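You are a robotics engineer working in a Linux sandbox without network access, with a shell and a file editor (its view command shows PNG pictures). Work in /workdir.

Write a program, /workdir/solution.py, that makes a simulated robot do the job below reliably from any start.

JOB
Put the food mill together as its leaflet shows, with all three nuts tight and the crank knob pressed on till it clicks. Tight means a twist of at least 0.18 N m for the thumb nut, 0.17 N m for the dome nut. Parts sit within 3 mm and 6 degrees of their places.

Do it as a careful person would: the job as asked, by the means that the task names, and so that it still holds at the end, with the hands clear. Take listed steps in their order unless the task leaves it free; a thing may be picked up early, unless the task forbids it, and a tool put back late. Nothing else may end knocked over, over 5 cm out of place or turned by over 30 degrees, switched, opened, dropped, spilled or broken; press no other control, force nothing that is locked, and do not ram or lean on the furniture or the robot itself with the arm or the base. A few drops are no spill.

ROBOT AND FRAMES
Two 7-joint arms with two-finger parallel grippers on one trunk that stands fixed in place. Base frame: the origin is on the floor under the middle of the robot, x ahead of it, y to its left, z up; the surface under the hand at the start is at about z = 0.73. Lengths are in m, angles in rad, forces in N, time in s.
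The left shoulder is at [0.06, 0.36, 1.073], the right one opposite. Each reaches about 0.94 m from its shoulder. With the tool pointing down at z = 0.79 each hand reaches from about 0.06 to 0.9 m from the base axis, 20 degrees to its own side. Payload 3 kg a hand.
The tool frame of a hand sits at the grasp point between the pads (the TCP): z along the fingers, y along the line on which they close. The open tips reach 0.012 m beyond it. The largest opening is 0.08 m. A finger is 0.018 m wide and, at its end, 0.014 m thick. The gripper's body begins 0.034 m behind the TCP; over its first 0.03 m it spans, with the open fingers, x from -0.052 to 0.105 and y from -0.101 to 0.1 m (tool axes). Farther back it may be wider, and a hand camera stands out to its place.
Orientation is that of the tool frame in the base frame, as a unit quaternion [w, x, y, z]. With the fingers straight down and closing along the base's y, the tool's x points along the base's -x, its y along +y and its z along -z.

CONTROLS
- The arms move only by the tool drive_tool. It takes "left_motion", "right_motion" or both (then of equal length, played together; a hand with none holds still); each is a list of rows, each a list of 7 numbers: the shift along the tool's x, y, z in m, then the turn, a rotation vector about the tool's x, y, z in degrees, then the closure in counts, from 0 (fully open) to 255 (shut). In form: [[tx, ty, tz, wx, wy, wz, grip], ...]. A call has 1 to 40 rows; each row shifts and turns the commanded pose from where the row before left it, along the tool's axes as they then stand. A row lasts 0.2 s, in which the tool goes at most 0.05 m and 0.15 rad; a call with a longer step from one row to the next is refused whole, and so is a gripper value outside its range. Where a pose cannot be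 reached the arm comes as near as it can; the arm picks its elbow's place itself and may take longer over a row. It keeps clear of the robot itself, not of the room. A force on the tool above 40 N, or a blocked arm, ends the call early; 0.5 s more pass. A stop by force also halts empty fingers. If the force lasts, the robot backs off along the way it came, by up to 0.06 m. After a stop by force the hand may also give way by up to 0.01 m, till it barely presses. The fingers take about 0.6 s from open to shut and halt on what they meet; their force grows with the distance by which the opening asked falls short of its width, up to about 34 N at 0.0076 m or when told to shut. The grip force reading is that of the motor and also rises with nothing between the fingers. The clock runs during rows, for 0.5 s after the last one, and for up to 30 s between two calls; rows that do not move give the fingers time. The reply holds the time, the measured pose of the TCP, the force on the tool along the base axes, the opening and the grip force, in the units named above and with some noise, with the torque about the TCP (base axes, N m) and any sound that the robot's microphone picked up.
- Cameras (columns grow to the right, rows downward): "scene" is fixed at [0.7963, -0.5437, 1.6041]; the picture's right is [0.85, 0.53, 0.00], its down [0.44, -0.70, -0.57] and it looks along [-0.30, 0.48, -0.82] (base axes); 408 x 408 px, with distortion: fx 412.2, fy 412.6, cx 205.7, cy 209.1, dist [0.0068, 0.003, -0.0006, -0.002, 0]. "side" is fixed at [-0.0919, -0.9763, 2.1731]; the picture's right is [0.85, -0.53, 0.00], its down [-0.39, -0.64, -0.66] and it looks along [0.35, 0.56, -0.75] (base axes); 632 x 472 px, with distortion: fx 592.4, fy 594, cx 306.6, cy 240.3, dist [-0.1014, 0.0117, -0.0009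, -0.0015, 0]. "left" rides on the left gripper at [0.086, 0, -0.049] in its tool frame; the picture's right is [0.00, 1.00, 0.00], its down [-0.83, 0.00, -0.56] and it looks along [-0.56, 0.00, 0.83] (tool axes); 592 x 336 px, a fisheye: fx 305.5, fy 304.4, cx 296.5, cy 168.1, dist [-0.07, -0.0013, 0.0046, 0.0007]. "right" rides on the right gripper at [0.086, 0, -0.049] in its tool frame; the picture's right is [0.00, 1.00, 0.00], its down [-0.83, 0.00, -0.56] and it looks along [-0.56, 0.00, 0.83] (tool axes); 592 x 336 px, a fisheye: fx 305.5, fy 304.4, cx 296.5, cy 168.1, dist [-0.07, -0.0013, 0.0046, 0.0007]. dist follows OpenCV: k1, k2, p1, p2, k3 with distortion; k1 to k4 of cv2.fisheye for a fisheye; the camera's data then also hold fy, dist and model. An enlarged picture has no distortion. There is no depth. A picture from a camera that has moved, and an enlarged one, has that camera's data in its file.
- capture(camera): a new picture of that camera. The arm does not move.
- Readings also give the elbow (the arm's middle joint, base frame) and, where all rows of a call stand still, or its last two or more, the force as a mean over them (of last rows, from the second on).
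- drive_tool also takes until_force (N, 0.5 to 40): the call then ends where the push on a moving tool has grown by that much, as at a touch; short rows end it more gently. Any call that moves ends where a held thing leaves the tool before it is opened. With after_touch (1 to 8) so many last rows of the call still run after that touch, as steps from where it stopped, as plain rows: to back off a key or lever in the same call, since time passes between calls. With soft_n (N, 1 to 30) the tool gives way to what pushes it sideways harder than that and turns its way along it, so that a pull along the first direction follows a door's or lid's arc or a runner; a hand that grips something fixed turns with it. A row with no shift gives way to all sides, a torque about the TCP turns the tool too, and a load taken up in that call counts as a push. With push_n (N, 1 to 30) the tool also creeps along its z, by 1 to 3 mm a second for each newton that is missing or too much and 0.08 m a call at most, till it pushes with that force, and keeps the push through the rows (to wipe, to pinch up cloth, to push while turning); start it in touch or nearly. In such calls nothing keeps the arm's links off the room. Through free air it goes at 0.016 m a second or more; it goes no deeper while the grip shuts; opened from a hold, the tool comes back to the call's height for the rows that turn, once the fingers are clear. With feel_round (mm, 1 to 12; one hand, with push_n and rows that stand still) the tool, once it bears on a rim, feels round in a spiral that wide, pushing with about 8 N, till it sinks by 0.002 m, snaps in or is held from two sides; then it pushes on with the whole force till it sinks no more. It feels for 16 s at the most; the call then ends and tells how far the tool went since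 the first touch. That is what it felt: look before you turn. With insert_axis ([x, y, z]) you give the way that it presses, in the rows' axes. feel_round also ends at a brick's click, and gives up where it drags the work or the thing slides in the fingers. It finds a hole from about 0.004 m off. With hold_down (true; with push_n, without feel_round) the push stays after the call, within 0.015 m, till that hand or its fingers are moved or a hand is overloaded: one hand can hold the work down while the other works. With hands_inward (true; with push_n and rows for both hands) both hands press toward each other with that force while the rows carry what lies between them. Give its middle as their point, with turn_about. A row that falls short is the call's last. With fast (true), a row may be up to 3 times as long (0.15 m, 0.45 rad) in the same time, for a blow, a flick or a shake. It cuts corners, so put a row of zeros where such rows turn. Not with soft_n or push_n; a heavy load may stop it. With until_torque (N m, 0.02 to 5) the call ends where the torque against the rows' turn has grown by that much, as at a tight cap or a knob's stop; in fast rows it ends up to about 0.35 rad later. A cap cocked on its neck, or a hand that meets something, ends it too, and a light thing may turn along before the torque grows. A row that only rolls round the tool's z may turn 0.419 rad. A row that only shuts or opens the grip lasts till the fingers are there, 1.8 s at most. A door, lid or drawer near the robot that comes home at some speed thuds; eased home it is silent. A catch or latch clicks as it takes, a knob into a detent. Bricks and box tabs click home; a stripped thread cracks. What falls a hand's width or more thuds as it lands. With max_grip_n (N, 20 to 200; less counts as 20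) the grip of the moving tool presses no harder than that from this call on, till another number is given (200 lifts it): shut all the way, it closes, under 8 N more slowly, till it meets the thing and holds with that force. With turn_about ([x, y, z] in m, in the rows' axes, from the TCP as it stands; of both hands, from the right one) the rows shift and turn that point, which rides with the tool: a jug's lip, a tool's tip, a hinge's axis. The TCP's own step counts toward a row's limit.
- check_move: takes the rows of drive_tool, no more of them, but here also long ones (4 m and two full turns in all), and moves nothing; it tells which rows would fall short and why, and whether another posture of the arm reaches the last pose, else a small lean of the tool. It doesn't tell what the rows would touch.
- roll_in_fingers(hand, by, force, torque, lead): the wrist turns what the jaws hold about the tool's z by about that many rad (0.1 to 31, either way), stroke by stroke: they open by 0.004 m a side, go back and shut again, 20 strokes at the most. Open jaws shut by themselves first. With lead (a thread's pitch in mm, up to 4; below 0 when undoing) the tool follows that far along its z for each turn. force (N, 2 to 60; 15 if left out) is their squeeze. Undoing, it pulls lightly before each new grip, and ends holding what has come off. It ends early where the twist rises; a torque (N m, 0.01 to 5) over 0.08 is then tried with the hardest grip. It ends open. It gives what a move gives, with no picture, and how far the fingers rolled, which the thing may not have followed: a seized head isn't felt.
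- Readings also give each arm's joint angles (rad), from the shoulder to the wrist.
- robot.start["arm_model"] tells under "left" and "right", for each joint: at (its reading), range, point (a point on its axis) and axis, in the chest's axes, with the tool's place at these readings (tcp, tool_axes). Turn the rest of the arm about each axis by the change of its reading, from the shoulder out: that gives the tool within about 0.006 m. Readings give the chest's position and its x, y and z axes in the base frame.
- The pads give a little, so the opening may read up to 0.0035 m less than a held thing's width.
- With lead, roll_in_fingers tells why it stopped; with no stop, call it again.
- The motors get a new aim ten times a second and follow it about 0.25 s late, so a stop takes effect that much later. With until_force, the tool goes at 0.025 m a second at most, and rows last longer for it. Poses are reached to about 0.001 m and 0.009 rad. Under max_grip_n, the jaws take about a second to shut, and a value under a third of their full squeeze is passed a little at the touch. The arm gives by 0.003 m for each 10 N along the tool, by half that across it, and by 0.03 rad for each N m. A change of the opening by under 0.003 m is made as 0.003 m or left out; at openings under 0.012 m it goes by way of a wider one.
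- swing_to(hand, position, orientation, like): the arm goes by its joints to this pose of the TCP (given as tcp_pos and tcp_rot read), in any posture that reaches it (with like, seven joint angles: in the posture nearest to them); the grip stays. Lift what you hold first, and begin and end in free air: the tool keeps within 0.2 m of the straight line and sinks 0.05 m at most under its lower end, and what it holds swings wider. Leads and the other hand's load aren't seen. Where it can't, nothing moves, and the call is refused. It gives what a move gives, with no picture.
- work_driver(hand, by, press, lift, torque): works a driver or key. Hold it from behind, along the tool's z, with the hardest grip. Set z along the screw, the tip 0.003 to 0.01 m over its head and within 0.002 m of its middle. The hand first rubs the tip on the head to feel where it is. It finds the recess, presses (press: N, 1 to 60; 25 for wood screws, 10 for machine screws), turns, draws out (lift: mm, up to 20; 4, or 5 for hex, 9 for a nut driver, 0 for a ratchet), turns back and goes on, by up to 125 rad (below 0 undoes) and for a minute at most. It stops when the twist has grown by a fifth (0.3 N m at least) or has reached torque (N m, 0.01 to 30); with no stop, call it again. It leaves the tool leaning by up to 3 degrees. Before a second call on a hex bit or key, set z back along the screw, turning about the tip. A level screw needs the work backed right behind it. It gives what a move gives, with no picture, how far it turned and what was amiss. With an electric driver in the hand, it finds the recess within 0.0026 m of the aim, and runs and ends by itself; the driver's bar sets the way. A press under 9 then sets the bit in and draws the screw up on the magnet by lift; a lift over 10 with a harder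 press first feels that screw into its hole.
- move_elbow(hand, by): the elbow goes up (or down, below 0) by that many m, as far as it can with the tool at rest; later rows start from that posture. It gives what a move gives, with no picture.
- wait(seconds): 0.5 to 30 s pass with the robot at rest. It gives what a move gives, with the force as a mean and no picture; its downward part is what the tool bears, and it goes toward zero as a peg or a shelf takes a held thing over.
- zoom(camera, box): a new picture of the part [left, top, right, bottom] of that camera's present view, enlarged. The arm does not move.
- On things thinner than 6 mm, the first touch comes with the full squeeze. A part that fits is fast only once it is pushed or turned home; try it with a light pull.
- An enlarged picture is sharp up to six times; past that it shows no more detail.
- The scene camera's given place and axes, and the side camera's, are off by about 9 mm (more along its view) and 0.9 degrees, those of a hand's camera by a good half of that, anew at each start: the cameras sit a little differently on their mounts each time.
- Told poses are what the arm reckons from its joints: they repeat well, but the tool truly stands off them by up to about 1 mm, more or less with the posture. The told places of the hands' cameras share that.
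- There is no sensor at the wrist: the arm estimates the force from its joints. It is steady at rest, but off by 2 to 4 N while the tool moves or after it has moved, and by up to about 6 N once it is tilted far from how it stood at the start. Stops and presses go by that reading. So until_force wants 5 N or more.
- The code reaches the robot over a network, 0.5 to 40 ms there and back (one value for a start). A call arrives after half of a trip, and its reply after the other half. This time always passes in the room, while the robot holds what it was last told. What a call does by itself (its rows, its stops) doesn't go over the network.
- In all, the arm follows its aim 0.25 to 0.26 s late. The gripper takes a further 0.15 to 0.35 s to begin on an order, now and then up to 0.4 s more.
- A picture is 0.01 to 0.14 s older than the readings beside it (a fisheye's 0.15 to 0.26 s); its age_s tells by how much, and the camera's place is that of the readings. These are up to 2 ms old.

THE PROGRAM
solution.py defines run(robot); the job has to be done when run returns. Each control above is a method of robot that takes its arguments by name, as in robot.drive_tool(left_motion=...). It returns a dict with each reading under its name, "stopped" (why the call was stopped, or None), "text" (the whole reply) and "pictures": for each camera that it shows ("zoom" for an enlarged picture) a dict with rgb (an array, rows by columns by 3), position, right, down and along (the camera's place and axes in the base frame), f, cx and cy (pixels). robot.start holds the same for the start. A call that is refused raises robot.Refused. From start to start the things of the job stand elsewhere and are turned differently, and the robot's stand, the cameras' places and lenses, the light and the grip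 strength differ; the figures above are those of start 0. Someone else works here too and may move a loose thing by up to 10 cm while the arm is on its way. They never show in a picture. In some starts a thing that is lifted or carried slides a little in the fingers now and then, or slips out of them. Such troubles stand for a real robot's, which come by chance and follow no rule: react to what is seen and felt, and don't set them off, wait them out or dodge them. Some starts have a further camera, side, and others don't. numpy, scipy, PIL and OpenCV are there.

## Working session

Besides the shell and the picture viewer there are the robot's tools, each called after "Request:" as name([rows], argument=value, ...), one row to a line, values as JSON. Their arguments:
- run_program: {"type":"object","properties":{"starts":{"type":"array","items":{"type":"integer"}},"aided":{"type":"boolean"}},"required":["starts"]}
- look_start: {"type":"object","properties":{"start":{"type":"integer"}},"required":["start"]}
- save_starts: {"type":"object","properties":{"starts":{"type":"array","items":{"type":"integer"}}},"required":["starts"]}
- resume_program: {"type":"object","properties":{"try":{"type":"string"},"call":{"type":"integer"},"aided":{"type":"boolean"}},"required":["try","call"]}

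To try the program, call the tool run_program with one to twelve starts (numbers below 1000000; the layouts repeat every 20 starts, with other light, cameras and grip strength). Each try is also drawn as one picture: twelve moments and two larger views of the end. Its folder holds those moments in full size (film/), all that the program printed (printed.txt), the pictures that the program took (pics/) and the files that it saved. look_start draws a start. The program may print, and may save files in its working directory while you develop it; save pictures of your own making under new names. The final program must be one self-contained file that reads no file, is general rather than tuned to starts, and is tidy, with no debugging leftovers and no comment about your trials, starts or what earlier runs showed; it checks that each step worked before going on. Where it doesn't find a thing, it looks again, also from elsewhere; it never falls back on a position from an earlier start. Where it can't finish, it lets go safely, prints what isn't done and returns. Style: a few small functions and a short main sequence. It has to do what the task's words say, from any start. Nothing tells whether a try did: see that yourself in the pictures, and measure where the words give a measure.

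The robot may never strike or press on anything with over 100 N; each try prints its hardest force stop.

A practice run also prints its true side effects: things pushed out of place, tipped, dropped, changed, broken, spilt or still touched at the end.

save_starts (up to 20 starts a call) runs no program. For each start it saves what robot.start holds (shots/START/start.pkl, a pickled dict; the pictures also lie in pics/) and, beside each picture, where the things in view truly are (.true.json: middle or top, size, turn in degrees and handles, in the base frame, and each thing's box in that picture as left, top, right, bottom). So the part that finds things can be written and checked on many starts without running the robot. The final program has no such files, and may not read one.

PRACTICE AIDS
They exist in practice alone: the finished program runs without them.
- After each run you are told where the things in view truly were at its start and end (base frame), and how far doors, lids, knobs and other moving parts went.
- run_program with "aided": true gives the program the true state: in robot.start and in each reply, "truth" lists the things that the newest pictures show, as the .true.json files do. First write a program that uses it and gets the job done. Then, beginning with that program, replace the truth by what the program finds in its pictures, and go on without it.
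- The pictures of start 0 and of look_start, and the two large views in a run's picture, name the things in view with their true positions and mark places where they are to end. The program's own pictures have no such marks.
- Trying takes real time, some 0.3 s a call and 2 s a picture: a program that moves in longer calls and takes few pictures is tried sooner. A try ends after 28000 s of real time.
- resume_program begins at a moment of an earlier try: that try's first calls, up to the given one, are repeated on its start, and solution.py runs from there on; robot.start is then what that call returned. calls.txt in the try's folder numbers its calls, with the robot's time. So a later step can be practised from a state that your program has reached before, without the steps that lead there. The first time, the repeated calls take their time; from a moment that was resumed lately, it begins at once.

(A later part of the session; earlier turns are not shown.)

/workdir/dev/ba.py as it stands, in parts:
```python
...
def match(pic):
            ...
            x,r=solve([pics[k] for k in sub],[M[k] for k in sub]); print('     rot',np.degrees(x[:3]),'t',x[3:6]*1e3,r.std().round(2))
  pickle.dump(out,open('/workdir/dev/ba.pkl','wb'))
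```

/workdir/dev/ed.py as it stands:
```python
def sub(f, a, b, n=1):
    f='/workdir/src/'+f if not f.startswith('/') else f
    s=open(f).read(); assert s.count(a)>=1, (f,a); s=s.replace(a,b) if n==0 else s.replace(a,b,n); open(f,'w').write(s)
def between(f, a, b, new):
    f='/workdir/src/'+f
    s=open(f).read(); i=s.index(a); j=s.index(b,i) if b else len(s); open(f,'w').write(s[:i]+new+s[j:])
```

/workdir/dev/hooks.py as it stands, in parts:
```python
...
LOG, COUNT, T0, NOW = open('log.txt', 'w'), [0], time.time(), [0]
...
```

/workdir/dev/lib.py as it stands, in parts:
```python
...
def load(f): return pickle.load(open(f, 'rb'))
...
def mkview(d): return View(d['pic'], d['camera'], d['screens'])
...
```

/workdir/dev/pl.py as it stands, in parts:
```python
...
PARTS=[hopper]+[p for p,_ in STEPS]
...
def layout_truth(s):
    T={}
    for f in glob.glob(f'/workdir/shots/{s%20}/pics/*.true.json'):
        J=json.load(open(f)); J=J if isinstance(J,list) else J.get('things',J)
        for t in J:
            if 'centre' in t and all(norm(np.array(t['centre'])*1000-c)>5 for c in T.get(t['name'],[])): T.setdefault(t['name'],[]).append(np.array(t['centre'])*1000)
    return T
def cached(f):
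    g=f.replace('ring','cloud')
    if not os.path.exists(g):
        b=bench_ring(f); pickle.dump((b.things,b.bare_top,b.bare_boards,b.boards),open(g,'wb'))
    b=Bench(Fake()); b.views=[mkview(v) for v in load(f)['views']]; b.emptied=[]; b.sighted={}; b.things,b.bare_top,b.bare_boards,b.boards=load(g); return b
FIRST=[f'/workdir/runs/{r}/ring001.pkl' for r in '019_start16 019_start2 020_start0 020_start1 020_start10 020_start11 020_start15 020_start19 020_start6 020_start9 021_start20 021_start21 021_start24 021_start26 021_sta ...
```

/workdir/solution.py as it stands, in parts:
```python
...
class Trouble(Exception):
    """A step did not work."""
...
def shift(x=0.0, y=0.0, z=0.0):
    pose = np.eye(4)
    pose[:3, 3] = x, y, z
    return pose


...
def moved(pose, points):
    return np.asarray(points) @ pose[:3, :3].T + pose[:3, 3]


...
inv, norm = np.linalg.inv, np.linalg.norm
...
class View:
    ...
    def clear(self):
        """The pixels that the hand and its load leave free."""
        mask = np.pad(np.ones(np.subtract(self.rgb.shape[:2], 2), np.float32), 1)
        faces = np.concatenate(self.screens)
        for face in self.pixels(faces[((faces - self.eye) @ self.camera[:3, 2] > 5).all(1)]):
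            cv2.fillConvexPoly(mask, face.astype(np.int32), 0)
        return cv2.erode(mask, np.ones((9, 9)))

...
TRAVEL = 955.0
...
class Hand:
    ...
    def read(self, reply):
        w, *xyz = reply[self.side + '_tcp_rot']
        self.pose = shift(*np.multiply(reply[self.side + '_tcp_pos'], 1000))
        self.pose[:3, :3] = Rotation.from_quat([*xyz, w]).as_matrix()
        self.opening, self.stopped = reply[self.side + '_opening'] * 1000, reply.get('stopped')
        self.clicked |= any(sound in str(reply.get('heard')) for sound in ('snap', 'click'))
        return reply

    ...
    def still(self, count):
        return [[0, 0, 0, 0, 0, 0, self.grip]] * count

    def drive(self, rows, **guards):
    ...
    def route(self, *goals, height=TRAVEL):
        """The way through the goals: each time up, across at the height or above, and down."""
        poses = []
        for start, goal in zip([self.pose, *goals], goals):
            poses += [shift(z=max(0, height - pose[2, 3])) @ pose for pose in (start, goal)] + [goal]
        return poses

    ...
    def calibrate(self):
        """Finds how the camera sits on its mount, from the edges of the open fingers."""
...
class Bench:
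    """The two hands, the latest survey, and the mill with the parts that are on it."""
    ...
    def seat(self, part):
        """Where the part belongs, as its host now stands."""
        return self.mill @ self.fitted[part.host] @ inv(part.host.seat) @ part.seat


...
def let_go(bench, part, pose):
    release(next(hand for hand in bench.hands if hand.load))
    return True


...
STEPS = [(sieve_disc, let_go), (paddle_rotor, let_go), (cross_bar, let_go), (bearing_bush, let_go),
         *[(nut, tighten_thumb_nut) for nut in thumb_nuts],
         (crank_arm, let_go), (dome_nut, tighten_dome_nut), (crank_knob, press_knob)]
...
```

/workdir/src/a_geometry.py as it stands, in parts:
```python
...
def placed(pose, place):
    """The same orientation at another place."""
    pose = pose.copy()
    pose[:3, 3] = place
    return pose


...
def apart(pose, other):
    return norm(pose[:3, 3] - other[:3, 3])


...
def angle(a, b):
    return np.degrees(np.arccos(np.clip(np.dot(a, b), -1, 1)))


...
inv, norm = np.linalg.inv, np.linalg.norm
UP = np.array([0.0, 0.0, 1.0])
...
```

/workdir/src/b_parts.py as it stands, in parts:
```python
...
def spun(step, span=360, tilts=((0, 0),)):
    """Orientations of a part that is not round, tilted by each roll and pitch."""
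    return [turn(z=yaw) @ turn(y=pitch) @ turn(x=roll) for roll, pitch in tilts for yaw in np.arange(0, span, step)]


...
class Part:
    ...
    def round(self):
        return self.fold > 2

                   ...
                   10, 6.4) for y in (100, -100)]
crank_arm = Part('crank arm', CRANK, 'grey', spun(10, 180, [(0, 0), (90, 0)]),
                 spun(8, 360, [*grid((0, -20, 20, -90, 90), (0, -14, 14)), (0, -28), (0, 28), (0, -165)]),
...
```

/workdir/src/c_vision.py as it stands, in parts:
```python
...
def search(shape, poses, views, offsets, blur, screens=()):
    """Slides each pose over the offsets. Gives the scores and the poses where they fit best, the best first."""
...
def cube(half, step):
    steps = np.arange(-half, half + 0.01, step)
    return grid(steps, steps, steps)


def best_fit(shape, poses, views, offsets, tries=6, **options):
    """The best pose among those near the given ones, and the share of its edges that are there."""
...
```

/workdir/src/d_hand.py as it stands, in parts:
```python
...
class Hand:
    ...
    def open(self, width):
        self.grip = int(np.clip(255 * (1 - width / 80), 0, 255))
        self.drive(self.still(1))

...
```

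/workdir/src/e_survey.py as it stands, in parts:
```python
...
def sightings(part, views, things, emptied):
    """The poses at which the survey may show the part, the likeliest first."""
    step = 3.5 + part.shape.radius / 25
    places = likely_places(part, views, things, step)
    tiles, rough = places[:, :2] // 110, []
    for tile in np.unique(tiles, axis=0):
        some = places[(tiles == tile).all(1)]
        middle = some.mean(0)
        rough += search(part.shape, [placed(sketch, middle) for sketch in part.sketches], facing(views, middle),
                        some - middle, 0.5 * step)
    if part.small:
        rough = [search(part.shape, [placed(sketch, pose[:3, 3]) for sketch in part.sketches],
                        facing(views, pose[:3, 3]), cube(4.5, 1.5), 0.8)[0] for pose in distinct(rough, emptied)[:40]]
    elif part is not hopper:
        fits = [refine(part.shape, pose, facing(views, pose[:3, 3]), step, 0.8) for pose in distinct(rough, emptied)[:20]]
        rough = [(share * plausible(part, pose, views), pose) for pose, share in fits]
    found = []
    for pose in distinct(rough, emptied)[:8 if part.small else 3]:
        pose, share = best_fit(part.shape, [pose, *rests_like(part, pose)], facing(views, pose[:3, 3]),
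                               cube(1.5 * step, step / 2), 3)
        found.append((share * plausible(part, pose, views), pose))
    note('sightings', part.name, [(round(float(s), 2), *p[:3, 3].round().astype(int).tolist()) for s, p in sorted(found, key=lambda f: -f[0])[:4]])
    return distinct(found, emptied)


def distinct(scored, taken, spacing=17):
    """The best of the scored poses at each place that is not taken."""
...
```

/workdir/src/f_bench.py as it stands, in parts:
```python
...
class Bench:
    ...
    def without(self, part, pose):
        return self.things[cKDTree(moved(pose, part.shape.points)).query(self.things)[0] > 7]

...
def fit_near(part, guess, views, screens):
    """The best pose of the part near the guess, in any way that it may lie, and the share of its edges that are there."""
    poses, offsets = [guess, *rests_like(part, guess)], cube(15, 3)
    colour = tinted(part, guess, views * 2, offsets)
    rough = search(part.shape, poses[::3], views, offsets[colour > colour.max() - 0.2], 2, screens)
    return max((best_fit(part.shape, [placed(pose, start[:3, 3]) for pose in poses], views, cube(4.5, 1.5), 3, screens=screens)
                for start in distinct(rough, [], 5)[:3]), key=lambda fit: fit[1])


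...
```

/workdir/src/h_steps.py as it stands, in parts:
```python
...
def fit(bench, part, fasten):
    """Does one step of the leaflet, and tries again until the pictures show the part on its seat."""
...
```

```bash
cd /workdir && python - <<'E'
import sys; sys.path.insert(0,'/workdir/dev')
from ed import *
sub('f_bench.py',"""    return max((best_fit(part.shape, [placed(pose, start[:3, 3]) for pose in poses], views, cube(4.5, 1.5), 3, screens=screens)
                for start in distinct(rough, [], 5)[:3]), key=lambda fit: fit[1])
""","""    tries = len(poses) if part.shape.radius < 50 else 12
    fits = [best_fit(part.shape, [placed(pose, start[:3, 3]) for pose in poses], views, cube(4.5, 1.5), tries, screens=screens)
            for start in distinct(rough, [], 5)[:3]]
    return max(fits, key=lambda fit: fit[1])
""")
sub('f_bench.py',".query(self.things)[0] > 7]",".query(self.things)[0] > 12]")
sub('b_parts.py',"spun(10, 180, [(0, 0), (90, 0)])","spun(10, 360) + spun(10, 180, [(90, 0)])")
sub('e_survey.py',"[:8 if part.small else 3]:","[:8 if part.shape.radius < 50 else 3]:")
E
cd dev && cat > t15.py <<'E'
from pl import *
import re
names={p.name:p for p in PARTS}; rng=np.random.default_rng(0)
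cases=[('022_start57',n) for n in (70,72,75,77,82,84,89,91,96,101,105,107,110,112)]
for d in sorted(glob.glob('/workdir/runs/022*')):
    for l in open(d+'/log.txt'):
        m=re.match(r'\[\d+\] inspect .* (0\.\d\d) tilt (\S+) .*#(\d+)',l)
        if m and float(m[1])>.6 and rng.random()<(.6 if float(m[2])>10 else .3): cases.append((d[14:],int(m[3])))
for r,n in cases[int(sys.argv[1])::2]:
    d=load(f'/workdir/runs/{r}/n{n:03d}.pkl'); V=[mkview(v) for v in d['views']]; part=names[d['args'][1]]; old=d['args'][2]; guess=[a for a in d['args'] if isinstance(a,np.ndarray)][-1]
    t=time.process_time(); pose,share=fit_near(part,guess,V,())
    bad=apart(pose,old)>1.2 or angle(pose[:3,2],old[:3,2])>5
    print(*((r,n,part.name,pose[:3,3].round(),round(angle(UP,pose[:3,2])),round(share,2),'was',old[:3,3].round(),round(d['args'][3],2),'\n') if bad else (f'{part.name[-4:]}:{share:.2f}:{time.process_time()-t:.0f}s',)),end=' ')
E
export OMP_NUM_THREADS=1 OPENBLAS_NUM_THREADS=1; python t15.py 0 > /tmp/a0 & python t15.py 1 > /tmp/a1; wait; cat /tmp/a0; echo; cat /tmp/a1
```

```text
022_start57 70 dome nut [255. 116. 743.] 31 0.89 was [258. 113. 742.] 0.59 
 022_start57 75 dome nut [255. 116. 743.] 32 0.86 was [259. 116. 744.] 0.58 
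 022_start57 82 dome nut [255. 116. 743.] 31 0.86 was [259. 116. 743.] 0.58 
 022_start57 89 dome nut [255. 116. 743.] 32 0.86 was [258. 115. 743.] 0.59 
 022_start57 96 dome nut [255. 116. 743.] 32 0.87 was [259. 116. 737.] 0.73 
 022_start57 105 dome nut [479.   4. 751.] 89 0.94 was [477.   3. 750.] 0.48 
 022_start57 110 dome nut [479.   4. 751.] 89 0.93 was [475.  -1. 755.] 0.46 
 otor:0.94:4s bush:0.99:6s otor:0.94:3s  nut:0.79:6s knob:0.99:4s otor:0.85:4s  nut:0.81:5s  bar:0.89:1s  nut:0.84:6s  nut:0.78:6s  nut:0.89:5s knob:0.97:4s  nut:0.81:6s 022_start57 84 dome nut [255. 116. 743.] 32 0.87 was [259. 116. 738.] 0.71 
 
022_start57 72 dome nut [255. 116. 743.] 32 0.85 was [258. 116. 743.] 0.58 
 022_start57 77 dome nut [255. 116. 743.] 31 0.87 was [259. 116. 743.] 0.61 
 022_start57 84 dome nut [255. 116. 743.] 32 0.87 was [259. 116. 738.] 0.71 
 022_start57 91 dome nut [255. 116. 743.] 32 0.86 was [259. 115. 744.] 0.63 
 022_start57 101 dome nut [255. 116. 743.] 32 0.89 was [259. 116. 738.] 0.74 
 022_start57 107 dome nut [479.   3. 752.] 89 0.93 was [479.   4. 748.] 0.48 
 022_start57 112 dome nut [479.   3. 752.] 89 0.94 was [477.   4. 749.] 0.48 
  bar:0.89:1s knob:0.91:3s bush:0.99:6s  arm:0.91:7s disc:0.83:1s  arm:0.87:6s disc:0.84:1s  nut:0.81:6s  nut:0.85:5s  arm:0.92:6s knob:0.96:3s otor:0.94:4s 022_start57 77 dome nut [255. 116. 743.] 31 0.87 was [259. 116. 743.] 0.61 
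 
```

```bash
cd /workdir/dev && cat > t19.py <<'E'
from pl import *
import lib; L=[]; lib.note=lambda *a:L.append(a)
def note(*a): L.append(a)
F=FIRST+sorted(glob.glob('/workdir/runs/022_*/ring001.pkl'))+['/workdir/runs/021_start26/ring072.pkl','/workdir/runs/021_start20/ring085.pkl','/workdir/runs/022_start46/ring068.pkl','/workdir/runs/022_start50/ring065.pkl']
for f in F[int(sys.argv[1])::2]:
    b=cached(f); s=int(re.search(r'start(\d+)',f)[1]); T=layout_truth(s); out=[]
    for part in (crank_arm,):
        t=time.process_time(); S=b.sightings(part); out.append(f"{part.name[-4:]} d{norm(S[0][:3,3]-T[part.name][0]):.0f} {[x[0] for x in L[-1][2]]} {time.process_time()-t:.0f}s")
    print(s,' | '.join(out),S[0][:3,3].round() if '001' not in f else '',flush=True)
E
export OMP_NUM_THREADS=1 OPENBLAS_NUM_THREADS=1; timeout 560 python t19.py 0 > /tmp/a0 & timeout 560 python t19.py 1 > /tmp/a1; wait; grep -v "^board" /tmp/a0 /tmp/a1 -h
```

```text
16  arm d6 [0.85, 0.53, 0.52, 0.52] 23s 
0  arm d16 [0.82, 0.6, 0.59, 0.56] 24s 
10  arm d5 [0.88, 0.63, 0.61, 0.56] 26s 
15  arm d5 [0.9, 0.56, 0.53, 0.5] 23s 
6  arm d5 [0.83, 0.66, 0.58, 0.58] 29s 
20  arm d7 [0.82, 0.62, 0.59, 0.48] 24s 
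24  arm d6 [0.79, 0.49, 0.46, 0.46] 23s 
30  arm d6 [0.88, 0.65, 0.6, 0.55] 28s 
35  arm d6 [0.91, 0.54, 0.5, 0.49] 23s 
40  arm d6 [0.85, 0.59, 0.56, 0.51] 26s 
46  arm d7 [0.83, 0.58, 0.57, 0.54] 29s 
50  arm d6 [0.87, 0.68, 0.6, 0.58] 27s 
55  arm d6 [0.92, 0.56, 0.51, 0.45] 23s 
26  arm d290 [0.63, 0.62, 0.6, 0.57] 27s [566.  59. 749.]
46  arm d7 [0.83, 0.59, 0.56, 0.55] 27s [426. 313. 738.]
2  arm d5 [0.83, 0.55, 0.53, 0.47] 22s 
1  arm d6 [0.9, 0.67, 0.6, 0.59] 27s 
11  arm d6 [0.91, 0.62, 0.61, 0.52] 28s 
19  arm d7 [0.81, 0.55, 0.45, 0.43] 24s 
9  arm d7 [0.84, 0.56, 0.51, 0.5] 23s 
21  arm d5 [0.9, 0.68, 0.67, 0.63] 30s 
26  arm d6 [0.84, 0.65, 0.62, 0.61] 31s 
33  arm d6 [0.9, 0.51, 0.51, 0.5] 24s 
37  arm d6 [0.84, 0.63, 0.62, 0.52] 27s 
44  arm d5 [0.81, 0.51, 0.51, 0.5] 22s 
49  arm d6 [0.83, 0.59, 0.53, 0.52] 25s 
53  arm d6 [0.9, 0.57, 0.52, 0.48] 24s 
57  arm d6 [0.85, 0.61, 0.6, 0.55] 27s 
20  arm d50 [0.87, 0.62, 0.6, 0.47] 21s [539.  82. 750.]
50  arm d6 [0.87, 0.67, 0.64, 0.59] 26s [392.  72. 753.]
```

```bash
cd /workdir && ls dev/mode_* && python -c "
import json,glob
J=json.load(open(sorted(glob.glob('shots/6/pics/*right*.true.json'))[0])); J=J if isinstance(J,list) else J.get('things',J); print(J[:3])" | cut -c1-1200; cat > dev/mode_drop.py <<'E'
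import random
SEEN, TO_DROP, LOST = {}, [], {}
class Done(Exception): pass
_hover, _locate, _survey = hover, locate, Bench.survey
def hover(bench, hand, way):
    part = hand.load.part
    if part not in TO_DROP: return _hover(bench, hand, way)
    TO_DROP.remove(part)
    goal = bench.seat(part) @ way @ shift(z=part.entry + 20) @ inv(hand.load.held)
    hang = max(0, moved(hand.load.held, part.shape.points)[:, 2].max() - 40)
    mid = placed(hand.pose, hand.pose[:3, 3] + random.uniform(0.2, 0.6) * (goal[:3, 3] - hand.pose[:3, 3])); mid[2, 3] = TRAVEL + hang
    rows = hand.rows(hand.route(mid, height=TRAVEL + hang)[:-1], 35, 8)[:-1]
    hand.grip = max(0, int(255 * (1 - (hand.opening + 14) / 80)))
    for r in rows[-3:]: r[6] = hand.grip
    hand.load = None
    hand.drive(rows + hand.still(6))
    note('DROPPED', part.name, hand.pose); print('dropped', part.name)
    raise Trouble('let fall')
def locate(bench, part, last_seen):
    try: return _locate(bench, part, last_seen)
    except Trouble:
        LOST[part] = LOST.get(part, 0) + 1
        if LOST[part] > 1: raise Done()
        raise
def survey(self):
    SEEN.clear(); _survey(self); note('TRUTH', {k: v for k, v in SEEN.items()})
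Bench.survey = survey
def skip(bench, part, pose):
    if part is crank_knob: raise Done()
    return let_go(bench, part, pose)
class Spy:
    def __init__(self, robot): self.r = robot
    def __getattr__(self, k): return getattr(self.r, k)
    def zoom(self, **k):
        reply = self.r.zoom(**k)
        for t in reply.get('truth', []):
            if 'centre' in t and t['name'] in [p.name for p in PARTS]:
                c = tuple(int(round(x * 1000)) for x in t['centre'])
                if all(norm(np.subtract(c, o)) > 5 for o in SEEN.setdefault(t['name'], [])): SEEN[t['name']].append(c)
        return reply
def run(robot):
    bench = Bench(Spy(robot))
    TO_DROP[:] = [p for p, _ in STEPS if random.random() < {sieve_disc: .2, paddle_rotor: .5, crank_arm: 1, cross_bar: .5}.get(p, .75)]
    for hand in bench.hands: hand.calibrate()
    bench.survey()
    for part, fasten in STEPS:
        try: fit(bench, part, fasten if fasten is let_go else skip); print('OK', part.name)
        except (Trouble, Done):
            print('END', part.name, 'lost' if LOST.get(part) else '')
            if part in (sieve_disc, paddle_rotor, cross_bar, crank_arm, crank_knob): break
        if NOW[0] > 2300: break
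E
cat src/*.py dev/hooks.py dev/mode_drop.py > solution.py && python -m pyflakes solution.py
```

```text
dev/mode_odd.py
[{'name': 'mill hopper', 'centre': [0.502, -0.14, 0.799], 'size': [0.226, 0.289, 0.139], 'yaw': -90.0, 'tilt': 0, 'foot_top_z': [0.73, 0.869], 'box': [189, -94, 397, 112]}, {'name': 'sieve disc', 'centre': [0.575, 0.225, 0.757], 'size': [0.12, 0.12, 0.019], 'yaw': 90.0, 'tilt': 0, 'foot_top_z': [0.748, 0.767], 'box': [463, 31, 525, 107]}, {'name': 'paddle rotor', 'centre': [0.575, 0.075, 0.797], 'size': [0.112, 0.112, 0.105], 'yaw': -90.0, 'tilt': 0, 'foot_top_z': [0.744, 0.849], 'box': [392, 22, 462, 98]}]
python3.13: No module named pyflakes
```

```bash
cd /workdir && sed -i "s/c = tuple(int(round(x \* 1000)) for x in t\['centre'\])/c = (*[int(round(x * 1000)) for x in t['centre']], t.get('tilt', 0))/" dev/mode_drop.py && cat src/*.py dev/hooks.py dev/mode_drop.py > solution.py && python -c "import ast;ast.parse(open('solution.py').read())" && grep -n "tilt', 0" solution.py
```

```text
1446:                c = (*[int(round(x * 1000)) for x in t['centre']], t.get('tilt', 0))
```

Request:
run_program(starts=[2,3,5,7,8,12,14,18,6,10], aided=true)

```text
start 2: the program ran to its end; ended at 564 s after 188 calls; force stops 0; side effects: none; picture: runs/023_start2/film.png
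truly, at the start (base frame, m): mill hopper middle [0.561, -0.188, 0.799], turned -89.0 degrees; sieve disc middle [0.675, 0.175, 0.757], turned 90.0 degrees; paddle rotor middle [0.675, 0.025, 0.797], turned -90.0 degrees; cross bar middle [0.575, 0.1, 0.751], turned -90.0 degrees; bearing bush middle [0.517, -0.025, 0.747], turned -149.0 degrees; crank arm middle [0.507, 0.194, 0.763], turned -70.0 degrees; thumb nut middle [0.405, 0.22, 0.74], turned -83.0 degrees; thumb nut middle [0.426, 0.112, 0.747], turned -106.0 degrees; dome nut middle [0.434, 0.012, 0.748], turned 4.0 degrees; crank knob middle [0.51, 0.055, 0.761], turned 90.0 degrees; shaker beaker middle [0.63, 0.32, 0.796], turned -90.0 degrees; sealing ring middle [0.527, 0.325, 0.75], turned 90.0 degrees; mixing wheel middle [0.442, 0.325, 0.754], turned 90.0 degrees; mill parts board middle [0.58, 0.1, 0.744], turned -90.0 degrees; shaker lid middle [0.527, 0.418, 0.766], turned 90.0 degrees; drying board middle [0.487, 0.37, 0.739], turned -90.0 degrees
truly, at the end (base frame, m): mill hopper middle [0.561, -0.188, 0.799], turned -89.0 degrees; sieve disc middle [0.597, -0.187, 0.787], turned 63.0 degrees; paddle rotor middle [0.659, -0.075, 0.785], turned -85.0 degrees; cross bar middle [0.575, 0.1, 0.751], turned -90.0 degrees; bearing bush middle [0.517, -0.025, 0.747], turned -149.0 degrees; crank arm middle [0.507, 0.194, 0.763], turned -70.0 degrees; thumb nut middle [0.405, 0.22, 0.74], turned -83.0 degrees; thumb nut middle [0.426, 0.112, 0.747], turned -105.0 degrees; dome nut middle [0.434, 0.012, 0.748], turned 4.0 degrees; crank knob middle [0.51, 0.055, 0.761], turned 90.0 degrees; mixing wheel middle [0.442, 0.325, 0.754], turned 90.0 degrees; spout cap middle [0.442, 0.41, 0.748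], turned 90.0 degrees; sealing ring middle [0.527, 0.325, 0.75], turned 90.0 degrees; drying board middle [0.487, 0.37, 0.739], turned -90.0 degrees; shaker lid middle [0.527, 0.418, 0.766], turned 90.0 degrees; shaker beaker middle [0.63, 0.32, 0.796], turned -90.0 degrees
OK sieve disc
dropped paddle rotor
Trouble: let fall.
Trouble: the paddle rotor is nowhere to be seen.
END paddle rotor lost

start 3: the program ran to its end; ended at 1153 s after 360 calls; force stops 2, the hardest at 46 N; side effects: none; picture: runs/023_start3/film.png
truly, at the start (base frame, m): mill hopper middle [0.482, -0.29, 0.799], turned -92.0 degrees; sieve disc middle [0.575, 0.075, 0.757], turned 90.0 degrees; paddle rotor middle [0.575, -0.075, 0.797], turned -90.0 degrees; cross bar middle [0.475, 0.0, 0.751], turned -90.0 degrees; bearing bush middle [0.429, -0.143, 0.747], turned -86.0 degrees; crank arm middle [0.4, 0.132, 0.759], turned -52.0 degrees; thumb nut middle [0.402, 0.002, 0.747], turned -2.0 degrees; thumb nut middle [0.301, 0.119, 0.737], turned -15.0 degrees; dome nut middle [0.304, -0.046, 0.744], turned 170.0 degrees; crank knob middle [0.41, -0.045, 0.761], turned 90.0 degrees; shaker beaker middle [0.53, 0.22, 0.796], turned -90.0 degrees; mill parts board middle [0.48, 0.0, 0.744], turned -90.0 degrees; sealing ring middle [0.427, 0.225, 0.75], turned 90.0 degrees; mixing wheel middle [0.342, 0.225, 0.754], turned 90.0 degrees; tea towel middle [0.438, -0.579, 0.759], its own corners [[0.587, -0.534, 0.737], [0.45, -0.557, 0.737], [0.318, -0.653, 0.748], [0.409, -0.592, 0.788]], 19% lying open; wooden tray middle [0.46, -0.555, 0.747], turned -90.0 degrees
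truly, at the end (base frame, m): mill hopper middle [0.408, -0.285, 0.798], turned -92.0 degrees; sieve disc middle [0.442, -0.286, 0.811], turned 79.0 degrees; paddle rotor middle [0.584, -0.028, 0.791], turned -14.0 degrees; cross bar middle [0.475, 0.0, 0.751], turned -90.0 degrees; bearing bush middle [0.429, -0.143, 0.747], turned -86.0 degrees; crank arm middle [0.4, 0.132, 0.759], turned -52.0 degrees; thumb nut middle [0.402, 0.002, 0.747], turned -2.0 degrees; thumb nut middle [0.301, 0.119, 0.737], turned -15.0 degrees; dome nut middle [0.304, -0.046, 0.744], turned 170.0 degrees; crank knob middle [0.41, -0.045, 0.761], turned 90.0 degrees; mill parts board middle [0.48, 0.0, 0.744], turned -90.0 degrees; shaker beaker middle [0.53, 0.22, 0.796], turned -90.0 degrees; goat cheese round middle [0.317, 0.523, 0.748], turned 90.0 degrees; sealing ring middle [0.427, 0.225, 0.75], turned 90.0 degrees; goat cheese round middle [0.317, 0.589, 0.748], turned 90.0 degrees; lamb patty middle [0.417, 0.557, 0.747], turned 90.0 degrees
OK sieve disc
dropped paddle rotor
Trouble: let fall.
Trouble: there is no way to take the paddle rotor.
Trouble: there is no way to take the paddle rotor.
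Trouble: the paddle rotor is nowhere to be seen.
Trouble: there is no way to take the paddle rotor.
Trouble: the right hand did not get where it was sent.
Trouble: the paddle rotor cannot be made out in the fingers.
END paddle rotor lost

start 5: the program crashed; ended at 1847 s after 734 calls; force stops 0; side effects: none; picture: runs/023_start5/film.png
truly, at the start (base frame, m): mill hopper middle [0.666, -0.131, 0.799], turned -89.0 degrees; sieve disc middle [0.725, 0.225, 0.757], turned 90.0 degrees; paddle rotor middle [0.725, 0.075, 0.797], turned -90.0 degrees; cross bar middle [0.625, 0.15, 0.751], turned -90.0 degrees; bearing bush middle [0.56, 0.04, 0.747], turned 90.0 degrees; crank arm middle [0.56, 0.221, 0.763], turned -90.0 degrees; thumb nut middle [0.492, 0.294, 0.747], turned 99.0 degrees; thumb nut middle [0.503, 0.031, 0.747], turned 2.0 degrees; dome nut middle [0.446, 0.21, 0.738], turned -105.0 degrees; crank knob middle [0.56, 0.105, 0.761], turned 90.0 degrees; mixing wheel middle [0.492, 0.375, 0.754], turned 90.0 degrees; shaker beaker middle [0.68, 0.37, 0.796], turned -90.0 degrees; sealing ring middle [0.577, 0.375, 0.75], turned 90.0 degrees; shaker lid middle [0.577, 0.468, 0.766], turned 90.0 degrees; spout cap middle [0.492, 0.46, 0.748], turned 90.0 degrees; drying board middle [0.537, 0.42, 0.739], turned -90.0 degrees
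truly, at the end (base frame, m): mill hopper middle [0.666, -0.132, 0.799], turned -89.0 degrees; sieve disc middle [0.702, -0.132, 0.787], turned 58.0 degrees; paddle rotor middle [0.702, -0.133, 0.835], turned -88.0 degrees; cross bar middle [0.702, -0.131, 0.856], turned -89.0 degrees; bearing bush middle [0.702, -0.132, 0.86], turned 17.0 degrees; crank arm middle [0.737, -0.131, 0.881], turned 2.0 degrees; thumb nut middle [0.704, -0.231, 0.872], turned -143.0 degrees; thumb nut middle [0.699, -0.031, 0.872], turned 21.0 degrees; dome nut middle [0.702, -0.132, 0.893], turned -134.0 degrees; crank knob middle [0.56, 0.105, 0.761], turned 90.0 degrees; food mill leaflet middle [0.985, -0.218, 0.863], turned -92.0 degrees; spout cap middle [0.492, 0.46, 0.748], turned 90.0 degrees; mixing wheel middle [0.492, 0.375, 0.754], turned 90.0 degrees; goat cheese round middle [0.467, 0.673, 0.748], turned 90.0 degrees; shaker lid middle [0.577, 0.468, 0.766], turned 90.0 degrees; wooden tray middle [0.61, -0.405, 0.747], turned -90.0 degrees
OK sieve disc
dropped paddle rotor
Trouble: let fall.
OK paddle rotor
OK cross bar
OK bearing bush
Trouble: the thumb nut has been moved.
dropped thumb nut
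Trouble: let fall.
OK thumb nut
dropped thumb nut
Trouble: let fall.
OK thumb nut
dropped crank arm
Trouble: let fall.
Trouble: there is no way to take the crank arm.
Trouble: there is no way to take the crank arm.
OK crank arm
dropped dome nut
Trouble: let fall.
Trouble: the dome nut is not yet home.
Traceback (most recent call last):
  File "solution.py", line 1455, in run
    try: fit(bench, part, fasten if fasten is let_go else skip); print('OK', part.name)
         ~~~^^^^^^^^^^^^^^^^^^^^^^^^^^^^^^^^^^^^^^^^^^^^^^^^^^^
  File "solution.py", line 1327, in fit
    fast = fasten(bench, part, pose)
  File "solution.py", line 1438, in skip
    return let_go(bench, part, pose)
  File "solution.py", line 1296, in let_go
    release(next(hand for hand in bench.hands if hand.load))
            ~~~~^^^^^^^^^^^^^^^^^^^^^^^^^^^^^^^^^^^^^^^^^^^
StopIteration

start 7: the program ran to its end; ended at 2329 s after 835 calls; force stops 1, the hardest at 40 N; side effects: mill nut1 on the floor; mill knob is still touched; picture: runs/023_start7/film.png
truly, at the start (base frame, m): mill hopper middle [0.468, -0.178, 0.799], turned -90.0 degrees; sieve disc middle [0.575, 0.175, 0.757], turned 90.0 degrees; paddle rotor middle [0.575, 0.025, 0.797], turned -90.0 degrees; cross bar middle [0.475, 0.1, 0.751], turned -90.0 degrees; bearing bush middle [0.41, -0.01, 0.747], turned 90.0 degrees; crank arm middle [0.408, 0.24, 0.757], turned -54.0 degrees; thumb nut middle [0.339, 0.214, 0.747], turned 80.0 degrees; thumb nut middle [0.367, 0.139, 0.747], turned 81.0 degrees; dome nut middle [0.318, 0.001, 0.748], turned -152.0 degrees; crank knob middle [0.41, 0.055, 0.761], turned 90.0 degrees; shaker beaker middle [0.53, 0.32, 0.796], turned -90.0 degrees; sealing ring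 middle [0.427, 0.325, 0.75], turned 90.0 degrees; shaker lid middle [0.427, 0.418, 0.766], turned 90.0 degrees; mill parts board middle [0.48, 0.1, 0.744], turned -90.0 degrees; mixing wheel middle [0.342, 0.325, 0.754], turned 90.0 degrees; drying board middle [0.387, 0.37, 0.739], turned -90.0 degrees
truly, at the end (base frame, m): mill hopper middle [0.468, -0.178, 0.799], turned -90.0 degrees; sieve disc middle [0.504, -0.178, 0.787], turned 53.0 degrees; paddle rotor middle [0.506, -0.177, 0.835], turned -90.0 degrees; cross bar middle [0.505, -0.177, 0.856], turned -90.0 degrees; bearing bush middle [0.498, -0.169, 0.737], turned -95.0 degrees; crank arm middle [0.544, -0.177, 0.877], turned 0.0 degrees; thumb nut middle [0.504, -0.078, 0.872], turned 45.0 degrees; thumb nut middle [0.604, 0.191, 0.007], turned 141.0 degrees; dome nut middle [0.51, -0.177, 0.893], turned 174.0 degrees; crank knob middle [0.581, -0.176, 0.887], turned 59.0 degrees; food mill leaflet middle [0.824, -0.13, 0.863], turned -92.0 degrees; mill parts board middle [0.48, 0.1, 0.744], turned -90.0 degrees; wooden tray middle [0.46, -0.455, 0.747], turned -90.0 degrees; shaker lid middle [0.427, 0.418, 0.766], turned 90.0 degrees; spout cap middle [0.342, 0.41, 0.748], turned 90.0 degrees; tea towel middle [0.438, -0.479, 0.759], its own corners [[0.588, -0.433, 0.737], [0.45, -0.457, 0.737], [0.318, -0.553, 0.748], [0.409, -0.492, 0.788]], 19% lying open
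OK sieve disc
OK paddle rotor
OK cross bar
dropped bearing bush
Trouble: let fall.
Trouble: the bearing bush is nowhere to be seen.
END bearing bush lost
dropped thumb nut
Trouble: let fall.
OK thumb nut
dropped thumb nut
Trouble: let fall.
Trouble: the thumb nut is nowhere to be seen.
Trouble: the thumb nut has been moved.
END thumb nut lost
Trouble: the fingers met something on the way to the crank arm.
Trouble: the fingers met something on the way to the crank arm.
dropped crank arm
Trouble: let fall.
OK crank arm
dropped dome nut
Trouble: let fall.
OK dome nut
dropped crank knob
Trouble: let fall.
END crank knob

start 8: the program ran to its end; ended at 2452 s after 1488 calls; force stops 0; side effects: none; picture: runs/023_start8/film.png
truly, at the start (base frame, m): mill hopper middle [0.575, -0.243, 0.799], turned -90.0 degrees; sieve disc middle [0.656, 0.141, 0.757], turned 96.0 degrees; paddle rotor middle [0.67, -0.009, 0.797], turned -84.0 degrees; cross bar middle [0.564, 0.056, 0.751], turned -84.0 degrees; bearing bush middle [0.51, -0.06, 0.747], turned 96.0 degrees; crank arm middle [0.5, 0.147, 0.763], turned 122.0 degrees; thumb nut middle [0.395, -0.033, 0.742], turned -88.0 degrees; thumb nut middle [0.412, 0.093, 0.747], turned 15.0 degrees; dome nut middle [0.431, 0.179, 0.748], turned -67.0 degrees; crank knob middle [0.503, 0.005, 0.761], turned 96.0 degrees; shaker beaker middle [0.63, 0.27, 0.796], turned -90.0 degrees; mill parts board middle [0.569, 0.057, 0.744], turned -84.0 degrees; sealing ring middle [0.527, 0.275, 0.75], turned 90.0 degrees; shaker lid middle [0.527, 0.368, 0.766], turned 90.0 degrees; mixing wheel middle [0.442, 0.275, 0.754], turned 90.0 degrees; drying board middle [0.487, 0.32, 0.739], turned -90.0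 degrees
truly, at the end (base frame, m): mill hopper middle [0.575, -0.243, 0.799], turned -90.0 degrees; sieve disc middle [0.612, -0.242, 0.787], turned 100.0 degrees; paddle rotor middle [0.636, -0.23, 0.837], turned -99.0 degrees; cross bar middle [0.61, -0.243, 0.856], turned -90.0 degrees; bearing bush middle [0.611, -0.243, 0.86], turned 52.0 degrees; crank arm middle [0.5, 0.147, 0.763], turned 122.0 degrees; thumb nut middle [0.395, -0.033, 0.742], turned -88.0 degrees; thumb nut middle [0.413, 0.093, 0.747], turned 15.0 degrees; dome nut middle [0.431, 0.179, 0.748], turned -67.0 degrees; crank knob middle [0.503, 0.005, 0.761], turned 96.0 degrees; goat cheese round middle [0.417, 0.573, 0.748], turned 90.0 degrees; goat cheese round middle [0.417, 0.639, 0.748], turned 90.0 degrees; tea towel middle [0.538, -0.529, 0.759], its own corners [[0.688, -0.483, 0.737], [0.55, -0.507, 0.737], [0.418, -0.603, 0.748], [0.509, -0.542, 0.788]], 19% lying open; wooden tray middle [0.56, -0.505, 0.747], turned -90.0 degrees; spout cap middle [0.442, 0.36, 0.748], turned 90.0 degrees; shaker lid middle [0.527, 0.368, 0.766], turned 90.0 degrees
OK sieve disc
OK paddle rotor
dropped cross bar
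Trouble: let fall.
Trouble: the cross bar does not go onto its seat.
Trouble: the cross bar does not go onto its seat.
Trouble: the cross bar does not go onto its seat.
Trouble: the cross bar does not go onto its seat.
OK cross bar
dropped bearing bush
Trouble: let fall.
OK bearing bush

start 12: the program ran to its end; ended at 1935 s after 768 calls; force stops 0; side effects: mill bar was dropped, not set down; mill rotor was dropped, not set down; mill disc was dropped, not set down; picture: runs/023_start12/film.png
truly, at the start (base frame, m): mill hopper middle [0.543, -0.302, 0.799], turned -89.0 degrees; sieve disc middle [0.625, 0.075, 0.757], turned 90.0 degrees; paddle rotor middle [0.625, -0.075, 0.797], turned -90.0 degrees; cross bar middle [0.525, 0.0, 0.751], turned -90.0 degrees; bearing bush middle [0.464, -0.139, 0.747], turned -49.0 degrees; crank arm middle [0.465, 0.149, 0.759], turned 115.0 degrees; thumb nut middle [0.354, 0.037, 0.74], turned -44.0 degrees; thumb nut middle [0.467, 0.066, 0.747], turned 154.0 degrees; dome nut middle [0.409, 0.047, 0.748], turned 38.0 degrees; crank knob middle [0.472, -0.079, 0.753], turned 108.0 degrees; shaker beaker middle [0.58, 0.22, 0.796], turned -90.0 degrees; gravy shaker leaflet middle [0.894, 0.22, 0.863], turned -90.0 degrees; sealing ring middle [0.477, 0.225, 0.75], turned 90.0 degrees; shaker lid middle [0.477, 0.318, 0.766], turned 90.0 degrees; mill parts board middle [0.53, 0.0, 0.744], turned -90.0 degrees; drying board middle [0.437, 0.27, 0.739], turned -90.0 degrees
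truly, at the end (base frame, m): mill hopper middle [0.543, -0.302, 0.799], turned -89.0 degrees; sieve disc middle [0.579, -0.301, 0.787], turned 69.0 degrees; paddle rotor middle [0.579, -0.301, 0.835], turned -88.0 degrees; cross bar middle [0.579, -0.301, 0.856], turned -89.0 degrees; bearing bush middle [0.579, -0.302, 0.86], turned -150.0 degrees; crank arm middle [0.434, 0.034, 0.749], turned 79.0 degrees; thumb nut middle [0.578, -0.202, 0.872], turned -40.0 degrees; thumb nut middle [0.58, -0.402, 0.872], turned 57.0 degrees; dome nut middle [0.405, 0.048, 0.748], turned 40.0 degrees; crank knob middle [0.477, -0.077, 0.753], turned 32.0 degrees; mill parts board middle [0.53, 0.0, 0.744], turned -90.0 degrees; shaker beaker middle [0.58, 0.22, 0.796], turned -90.0 degrees; sealing ring middle [0.477, 0.225, 0.75], turned 90.0 degrees; mixing wheel middle [0.392, 0.225, 0.754], turned 90.0 degrees; drying board middle [0.437, 0.27, 0.739], turned -90.0 degrees; shaker lid middle [0.477, 0.318, 0.766], turned 90.0 degrees
dropped sieve disc
Trouble: let fall.
OK sieve disc
dropped paddle rotor
Trouble: let fall.
OK paddle rotor
dropped cross bar
Trouble: let fall.
OK cross bar
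dropped bearing bush
Trouble: let fall.
OK bearing bush
OK thumb nut
dropped thumb nut
Trouble: let fall.
Trouble: the thumb nut has been moved.
OK thumb nut
Trouble: the crank arm is nowhere to be seen.
dropped crank arm
Trouble: let fall.
Trouble: the fingers met something on the way to the crank arm.
Trouble: the fingers met something on the way to the crank arm.
Trouble: the fingers met something on the way to the crank arm.
Trouble: the fingers met something on the way to the crank arm.
Trouble: the fingers met something on the way to the crank arm.
END crank arm lost

start 14: the program ran to its end; ended at 1697 s after 633 calls; force stops 0; side effects: mill knob is still touched; picture: runs/023_start14/film.png
truly, at the start (base frame, m): mill hopper middle [0.507, -0.196, 0.799], turned -87.0 degrees; sieve disc middle [0.575, 0.175, 0.757], turned 90.0 degrees; paddle rotor middle [0.575, 0.025, 0.797], turned -90.0 degrees; cross bar middle [0.475, 0.1, 0.751], turned -90.0 degrees; bearing bush middle [0.488, -0.043, 0.747], turned -167.0 degrees; crank arm middle [0.402, 0.221, 0.762], turned 149.0 degrees; thumb nut middle [0.319, 0.233, 0.747], turned 122.0 degrees; thumb nut middle [0.319, -0.015, 0.747], turned -114.0 degrees; dome nut middle [0.293, 0.051, 0.738], turned -133.0 degrees; crank knob middle [0.426, 0.04, 0.753], turned 67.0 degrees; shaker beaker middle [0.53, 0.32, 0.796], turned -90.0 degrees; gravy shaker leaflet middle [0.844, 0.32, 0.863], turned -90.0 degrees; food mill leaflet middle [0.865, -0.221, 0.863], turned -81.0 degrees; wooden tray middle [0.46, -0.455, 0.747], turned -90.0 degrees; tea towel middle [0.438, -0.479, 0.759], its own corners [[0.587, -0.434, 0.737], [0.45, -0.457, 0.737], [0.318, -0.553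, 0.748], [0.409, -0.492, 0.788]], 19% lying open; sealing ring middle [0.427, 0.325, 0.75], turned 90.0 degrees
truly, at the end (base frame, m): mill hopper middle [0.507, -0.196, 0.799], turned -87.0 degrees; sieve disc middle [0.542, -0.194, 0.787], turned 74.0 degrees; paddle rotor middle [0.542, -0.194, 0.835], turned -87.0 degrees; cross bar middle [0.544, -0.195, 0.856], turned -87.0 degrees; bearing bush middle [0.543, -0.194, 0.86], turned -97.0 degrees; crank arm middle [0.579, -0.192, 0.878], turned 3.0 degrees; thumb nut middle [0.548, -0.294, 0.872], turned -2.0 degrees; thumb nut middle [0.538, -0.095, 0.872], turned -127.0 degrees; dome nut middle [0.544, -0.194, 0.893], turned -145.0 degrees; crank knob middle [0.615, -0.191, 0.888], turned 19.0 degrees; food mill leaflet middle [0.865, -0.221, 0.863], turned -81.0 degrees; wooden tray middle [0.46, -0.455, 0.747], turned -90.0 degrees; shaker lid middle [0.427, 0.418, 0.766], turned 90.0 degrees; spout cap middle [0.342, 0.41, 0.748], turned 90.0 degrees; mill parts board middle [0.48, 0.1, 0.744], turned -90.0 degrees; tea towel middle [0.438, -0.479, 0.759], its own corners [[0.587, -0.434, 0.737], [0.45, -0.457, 0.737], [0.318, -0.553, 0.748], [0.409, -0.492, 0.788]], 19% lying open
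OK sieve disc
OK paddle rotor
OK cross bar
dropped bearing bush
Trouble: let fall.
OK bearing bush
OK thumb nut
dropped thumb nut
Trouble: let fall.
OK thumb nut
dropped crank arm
Trouble: let fall.
OK crank arm
dropped dome nut
Trouble: let fall.
OK dome nut
END crank knob

start 18: the program ran to its end; ended at 1670 s after 604 calls; force stops 0; side effects: none; picture: runs/023_start18/film.png
truly, at the start (base frame, m): mill hopper middle [0.471, -0.195, 0.799], turned -90.0 degrees; sieve disc middle [0.575, 0.175, 0.757], turned 90.0 degrees; paddle rotor middle [0.575, 0.025, 0.797], turned -90.0 degrees; cross bar middle [0.475, 0.1, 0.751], turned -90.0 degrees; bearing bush middle [0.456, -0.041, 0.747], turned 98.0 degrees; crank arm middle [0.437, 0.263, 0.745], turned 179.0 degrees; thumb nut middle [0.351, 0.047, 0.747], turned -152.0 degrees; thumb nut middle [0.35, 0.254, 0.742], turned -176.0 degrees; dome nut middle [0.302, 0.055, 0.738], turned -163.0 degrees; crank knob middle [0.41, 0.055, 0.761], turned 90.0 degrees; shaker beaker middle [0.53, 0.32, 0.796], turned -90.0 degrees; tea towel middle [0.438, -0.479, 0.759], its own corners [[0.587, -0.434, 0.737], [0.45, -0.457, 0.737], [0.318, -0.553, 0.748], [0.409, -0.492, 0.788]], 19% lying open; sealing ring middle [0.427, 0.325, 0.75], turned 90.0 degrees; mill parts board middle [0.48, 0.1, 0.744], turned -90.0 degrees; wooden tray middle [0.46, -0.455, 0.747], turned -90.0 degrees; shaker lid middle [0.427, 0.418, 0.766], turned 90.0 degrees
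truly, at the end (base frame, m): mill hopper middle [0.471, -0.196, 0.799], turned -90.0 degrees; sieve disc middle [0.506, -0.195, 0.787], turned 63.0 degrees; paddle rotor middle [0.506, -0.195, 0.835], turned -89.0 degrees; cross bar middle [0.507, -0.195, 0.856], turned -90.0 degrees; bearing bush middle [0.506, -0.195, 0.86], turned 157.0 degrees; crank arm middle [0.531, -0.083, 0.75], turned 57.0 degrees; thumb nut middle [0.507, -0.096, 0.872], turned 159.0 degrees; thumb nut middle [0.506, -0.296, 0.872], turned 57.0 degrees; dome nut middle [0.302, 0.055, 0.738], turned -163.0 degrees; crank knob middle [0.41, 0.055, 0.761], turned 90.0 degrees; gravy shaker leaflet middle [0.844, 0.32, 0.863], turned -90.0 degrees; shaker beaker middle [0.53, 0.32, 0.796], turned -90.0 degrees; tea towel middle [0.438, -0.479, 0.759], its own corners [[0.587, -0.434, 0.737], [0.45, -0.457, 0.737], [0.318, -0.553, 0.748], [0.409, -0.492, 0.788]], 19% lying open; shaker lid middle [0.427, 0.418, 0.766], turned 90.0 degrees; lamb patty middle [0.583, 0.657, 0.747], turned -130.0 degrees; wooden tray middle [0.46, -0.455, 0.747], turned -90.0 degrees
OK sieve disc
Trouble: the paddle rotor has slipped out of the fingers.
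OK paddle rotor
dropped cross bar
Trouble: let fall.
OK cross bar
dropped bearing bush
Trouble: let fall.
OK bearing bush
dropped thumb nut
Trouble: let fall.
OK thumb nut
OK thumb nut
Trouble: the crank arm has slipped out of the fingers.
dropped crank arm
Trouble: let fall.
Trouble: the crank arm is nowhere to be seen.
END crank arm lost

start 6: the program ran to its end; ended at 2352 s after 919 calls; force stops 0; side effects: none; picture: runs/023_start6/film.png
truly, at the start (base frame, m): mill hopper middle [0.502, -0.14, 0.799], turned -90.0 degrees; sieve disc middle [0.575, 0.225, 0.757], turned 90.0 degrees; paddle rotor middle [0.575, 0.075, 0.797], turned -90.0 degrees; cross bar middle [0.475, 0.15, 0.751], turned -90.0 degrees; bearing bush middle [0.41, 0.04, 0.747], turned 90.0 degrees; crank arm middle [0.426, 0.313, 0.745], turned 178.0 degrees; thumb nut middle [0.343, 0.286, 0.747], turned -109.0 degrees; thumb nut middle [0.301, 0.202, 0.742], turned 87.0 degrees; dome nut middle [0.282, 0.078, 0.738], turned 79.0 degrees; crank knob middle [0.41, 0.105, 0.761], turned 90.0 degrees; shaker beaker middle [0.53, 0.37, 0.796], turned -90.0 degrees; gravy shaker leaflet middle [0.844, 0.37, 0.863], turned -90.0 degrees; sealing ring middle [0.427, 0.375, 0.75], turned 90.0 degrees; mill parts board middle [0.48, 0.15, 0.744], turned -90.0 degrees; shaker lid middle [0.427, 0.468, 0.766], turned 90.0 degrees; food mill leaflet middle [0.793, -0.154, 0.863], turned -91.0 degrees
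truly, at the end (base frame, m): mill hopper middle [0.502, -0.14, 0.799], turned -90.0 degrees; sieve disc middle [0.538, -0.141, 0.787], turned 65.0 degrees; paddle rotor middle [0.538, -0.141, 0.835], turned -89.0 degrees; cross bar middle [0.538, -0.141, 0.856], turned -90.0 degrees; bearing bush middle [0.538, -0.141, 0.861], turned 22.0 degrees; crank arm middle [0.574, -0.141, 0.88], turned 1.0 degrees; thumb nut middle [0.537, -0.04, 0.872], turned -130.0 degrees; thumb nut middle [0.538, -0.24, 0.872], turned -153.0 degrees; dome nut middle [0.539, -0.141, 0.893], turned -103.0 degrees; crank knob middle [0.378, 0.157, 0.753], turned 10.0 degrees; food mill leaflet middle [0.793, -0.154, 0.863], turned -91.0 degrees; wooden tray middle [0.46, -0.405, 0.747], turned -90.0 degrees; tea towel middle [0.438, -0.429, 0.759], its own corners [[0.587, -0.384, 0.737], [0.45, -0.407, 0.737], [0.318, -0.503, 0.748], [0.409, -0.442, 0.788]], 19% lying open; shaker lid middle [0.427, 0.468, 0.766], turned 90.0 degrees; spout cap middle [0.342, 0.46, 0.748], turned 90.0 degrees; mixing wheel middle [0.342, 0.375, 0.754], turned 90.0 degrees
dropped sieve disc
Trouble: let fall.
OK sieve disc
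OK paddle rotor
dropped cross bar
Trouble: let fall.
OK cross bar
OK bearing bush
dropped thumb nut
Trouble: let fall.
OK thumb nut
Trouble: the thumb nut has been moved.
dropped thumb nut
Trouble: let fall.
OK thumb nut
dropped crank arm
Trouble: let fall.
OK crank arm
OK dome nut
dropped crank knob
Trouble: let fall.
Trouble: the crank knob is nowhere to be seen.
END crank knob lost

start 10: the program ran to its end; ended at 2351 s after 852 calls; force stops 0; side effects: mill nut0 on the floor; mill knob is still touched; picture: runs/023_start10/film.png
truly, at the start (base frame, m): mill hopper middle [0.477, -0.231, 0.799], turned -90.0 degrees; sieve disc middle [0.575, 0.125, 0.757], turned 90.0 degrees; paddle rotor middle [0.561, 0.002, 0.791], turned -170.0 degrees; cross bar middle [0.475, 0.05, 0.751], turned -90.0 degrees; bearing bush middle [0.421, -0.087, 0.747], turned 101.0 degrees; crank arm middle [0.389, 0.071, 0.758], turned 133.0 degrees; thumb nut middle [0.294, 0.172, 0.737], turned -133.0 degrees; thumb nut middle [0.433, 0.204, 0.742], turned 1.0 degrees; dome nut middle [0.28, 0.086, 0.738], turned 26.0 degrees; crank knob middle [0.427, -0.017, 0.753], turned -55.0 degrees; shaker beaker middle [0.53, 0.27, 0.796], turned -90.0 degrees; gravy shaker leaflet middle [0.844, 0.27, 0.863], turned -90.0 degrees; sealing ring middle [0.427, 0.275, 0.75], turned 90.0 degrees; food mill leaflet middle [0.777, -0.271, 0.863], turned -95.0 degrees; mill parts board middle [0.48, 0.05, 0.744], turned -90.0 degrees; shaker lid middle [0.427, 0.368, 0.766], turned 90.0 degrees
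truly, at the end (base frame, m): 
dropped sieve disc
Trouble: let fall.
OK sieve disc
OK paddle rotor
OK cross bar
Trouble: the bearing bush has been moved.
OK bearing bush
dropped thumb nut
Trouble: let fall.
Trouble: the thumb nut has slipped out of the fingers.
OK thumb nut
Trouble: the thumb nut is nowhere to be seen.
END thumb nut lost
dropped crank arm
Trouble: let fall.
OK crank arm
dropped dome nut
Trouble: let fall.
OK dome nut
END crank knob
```

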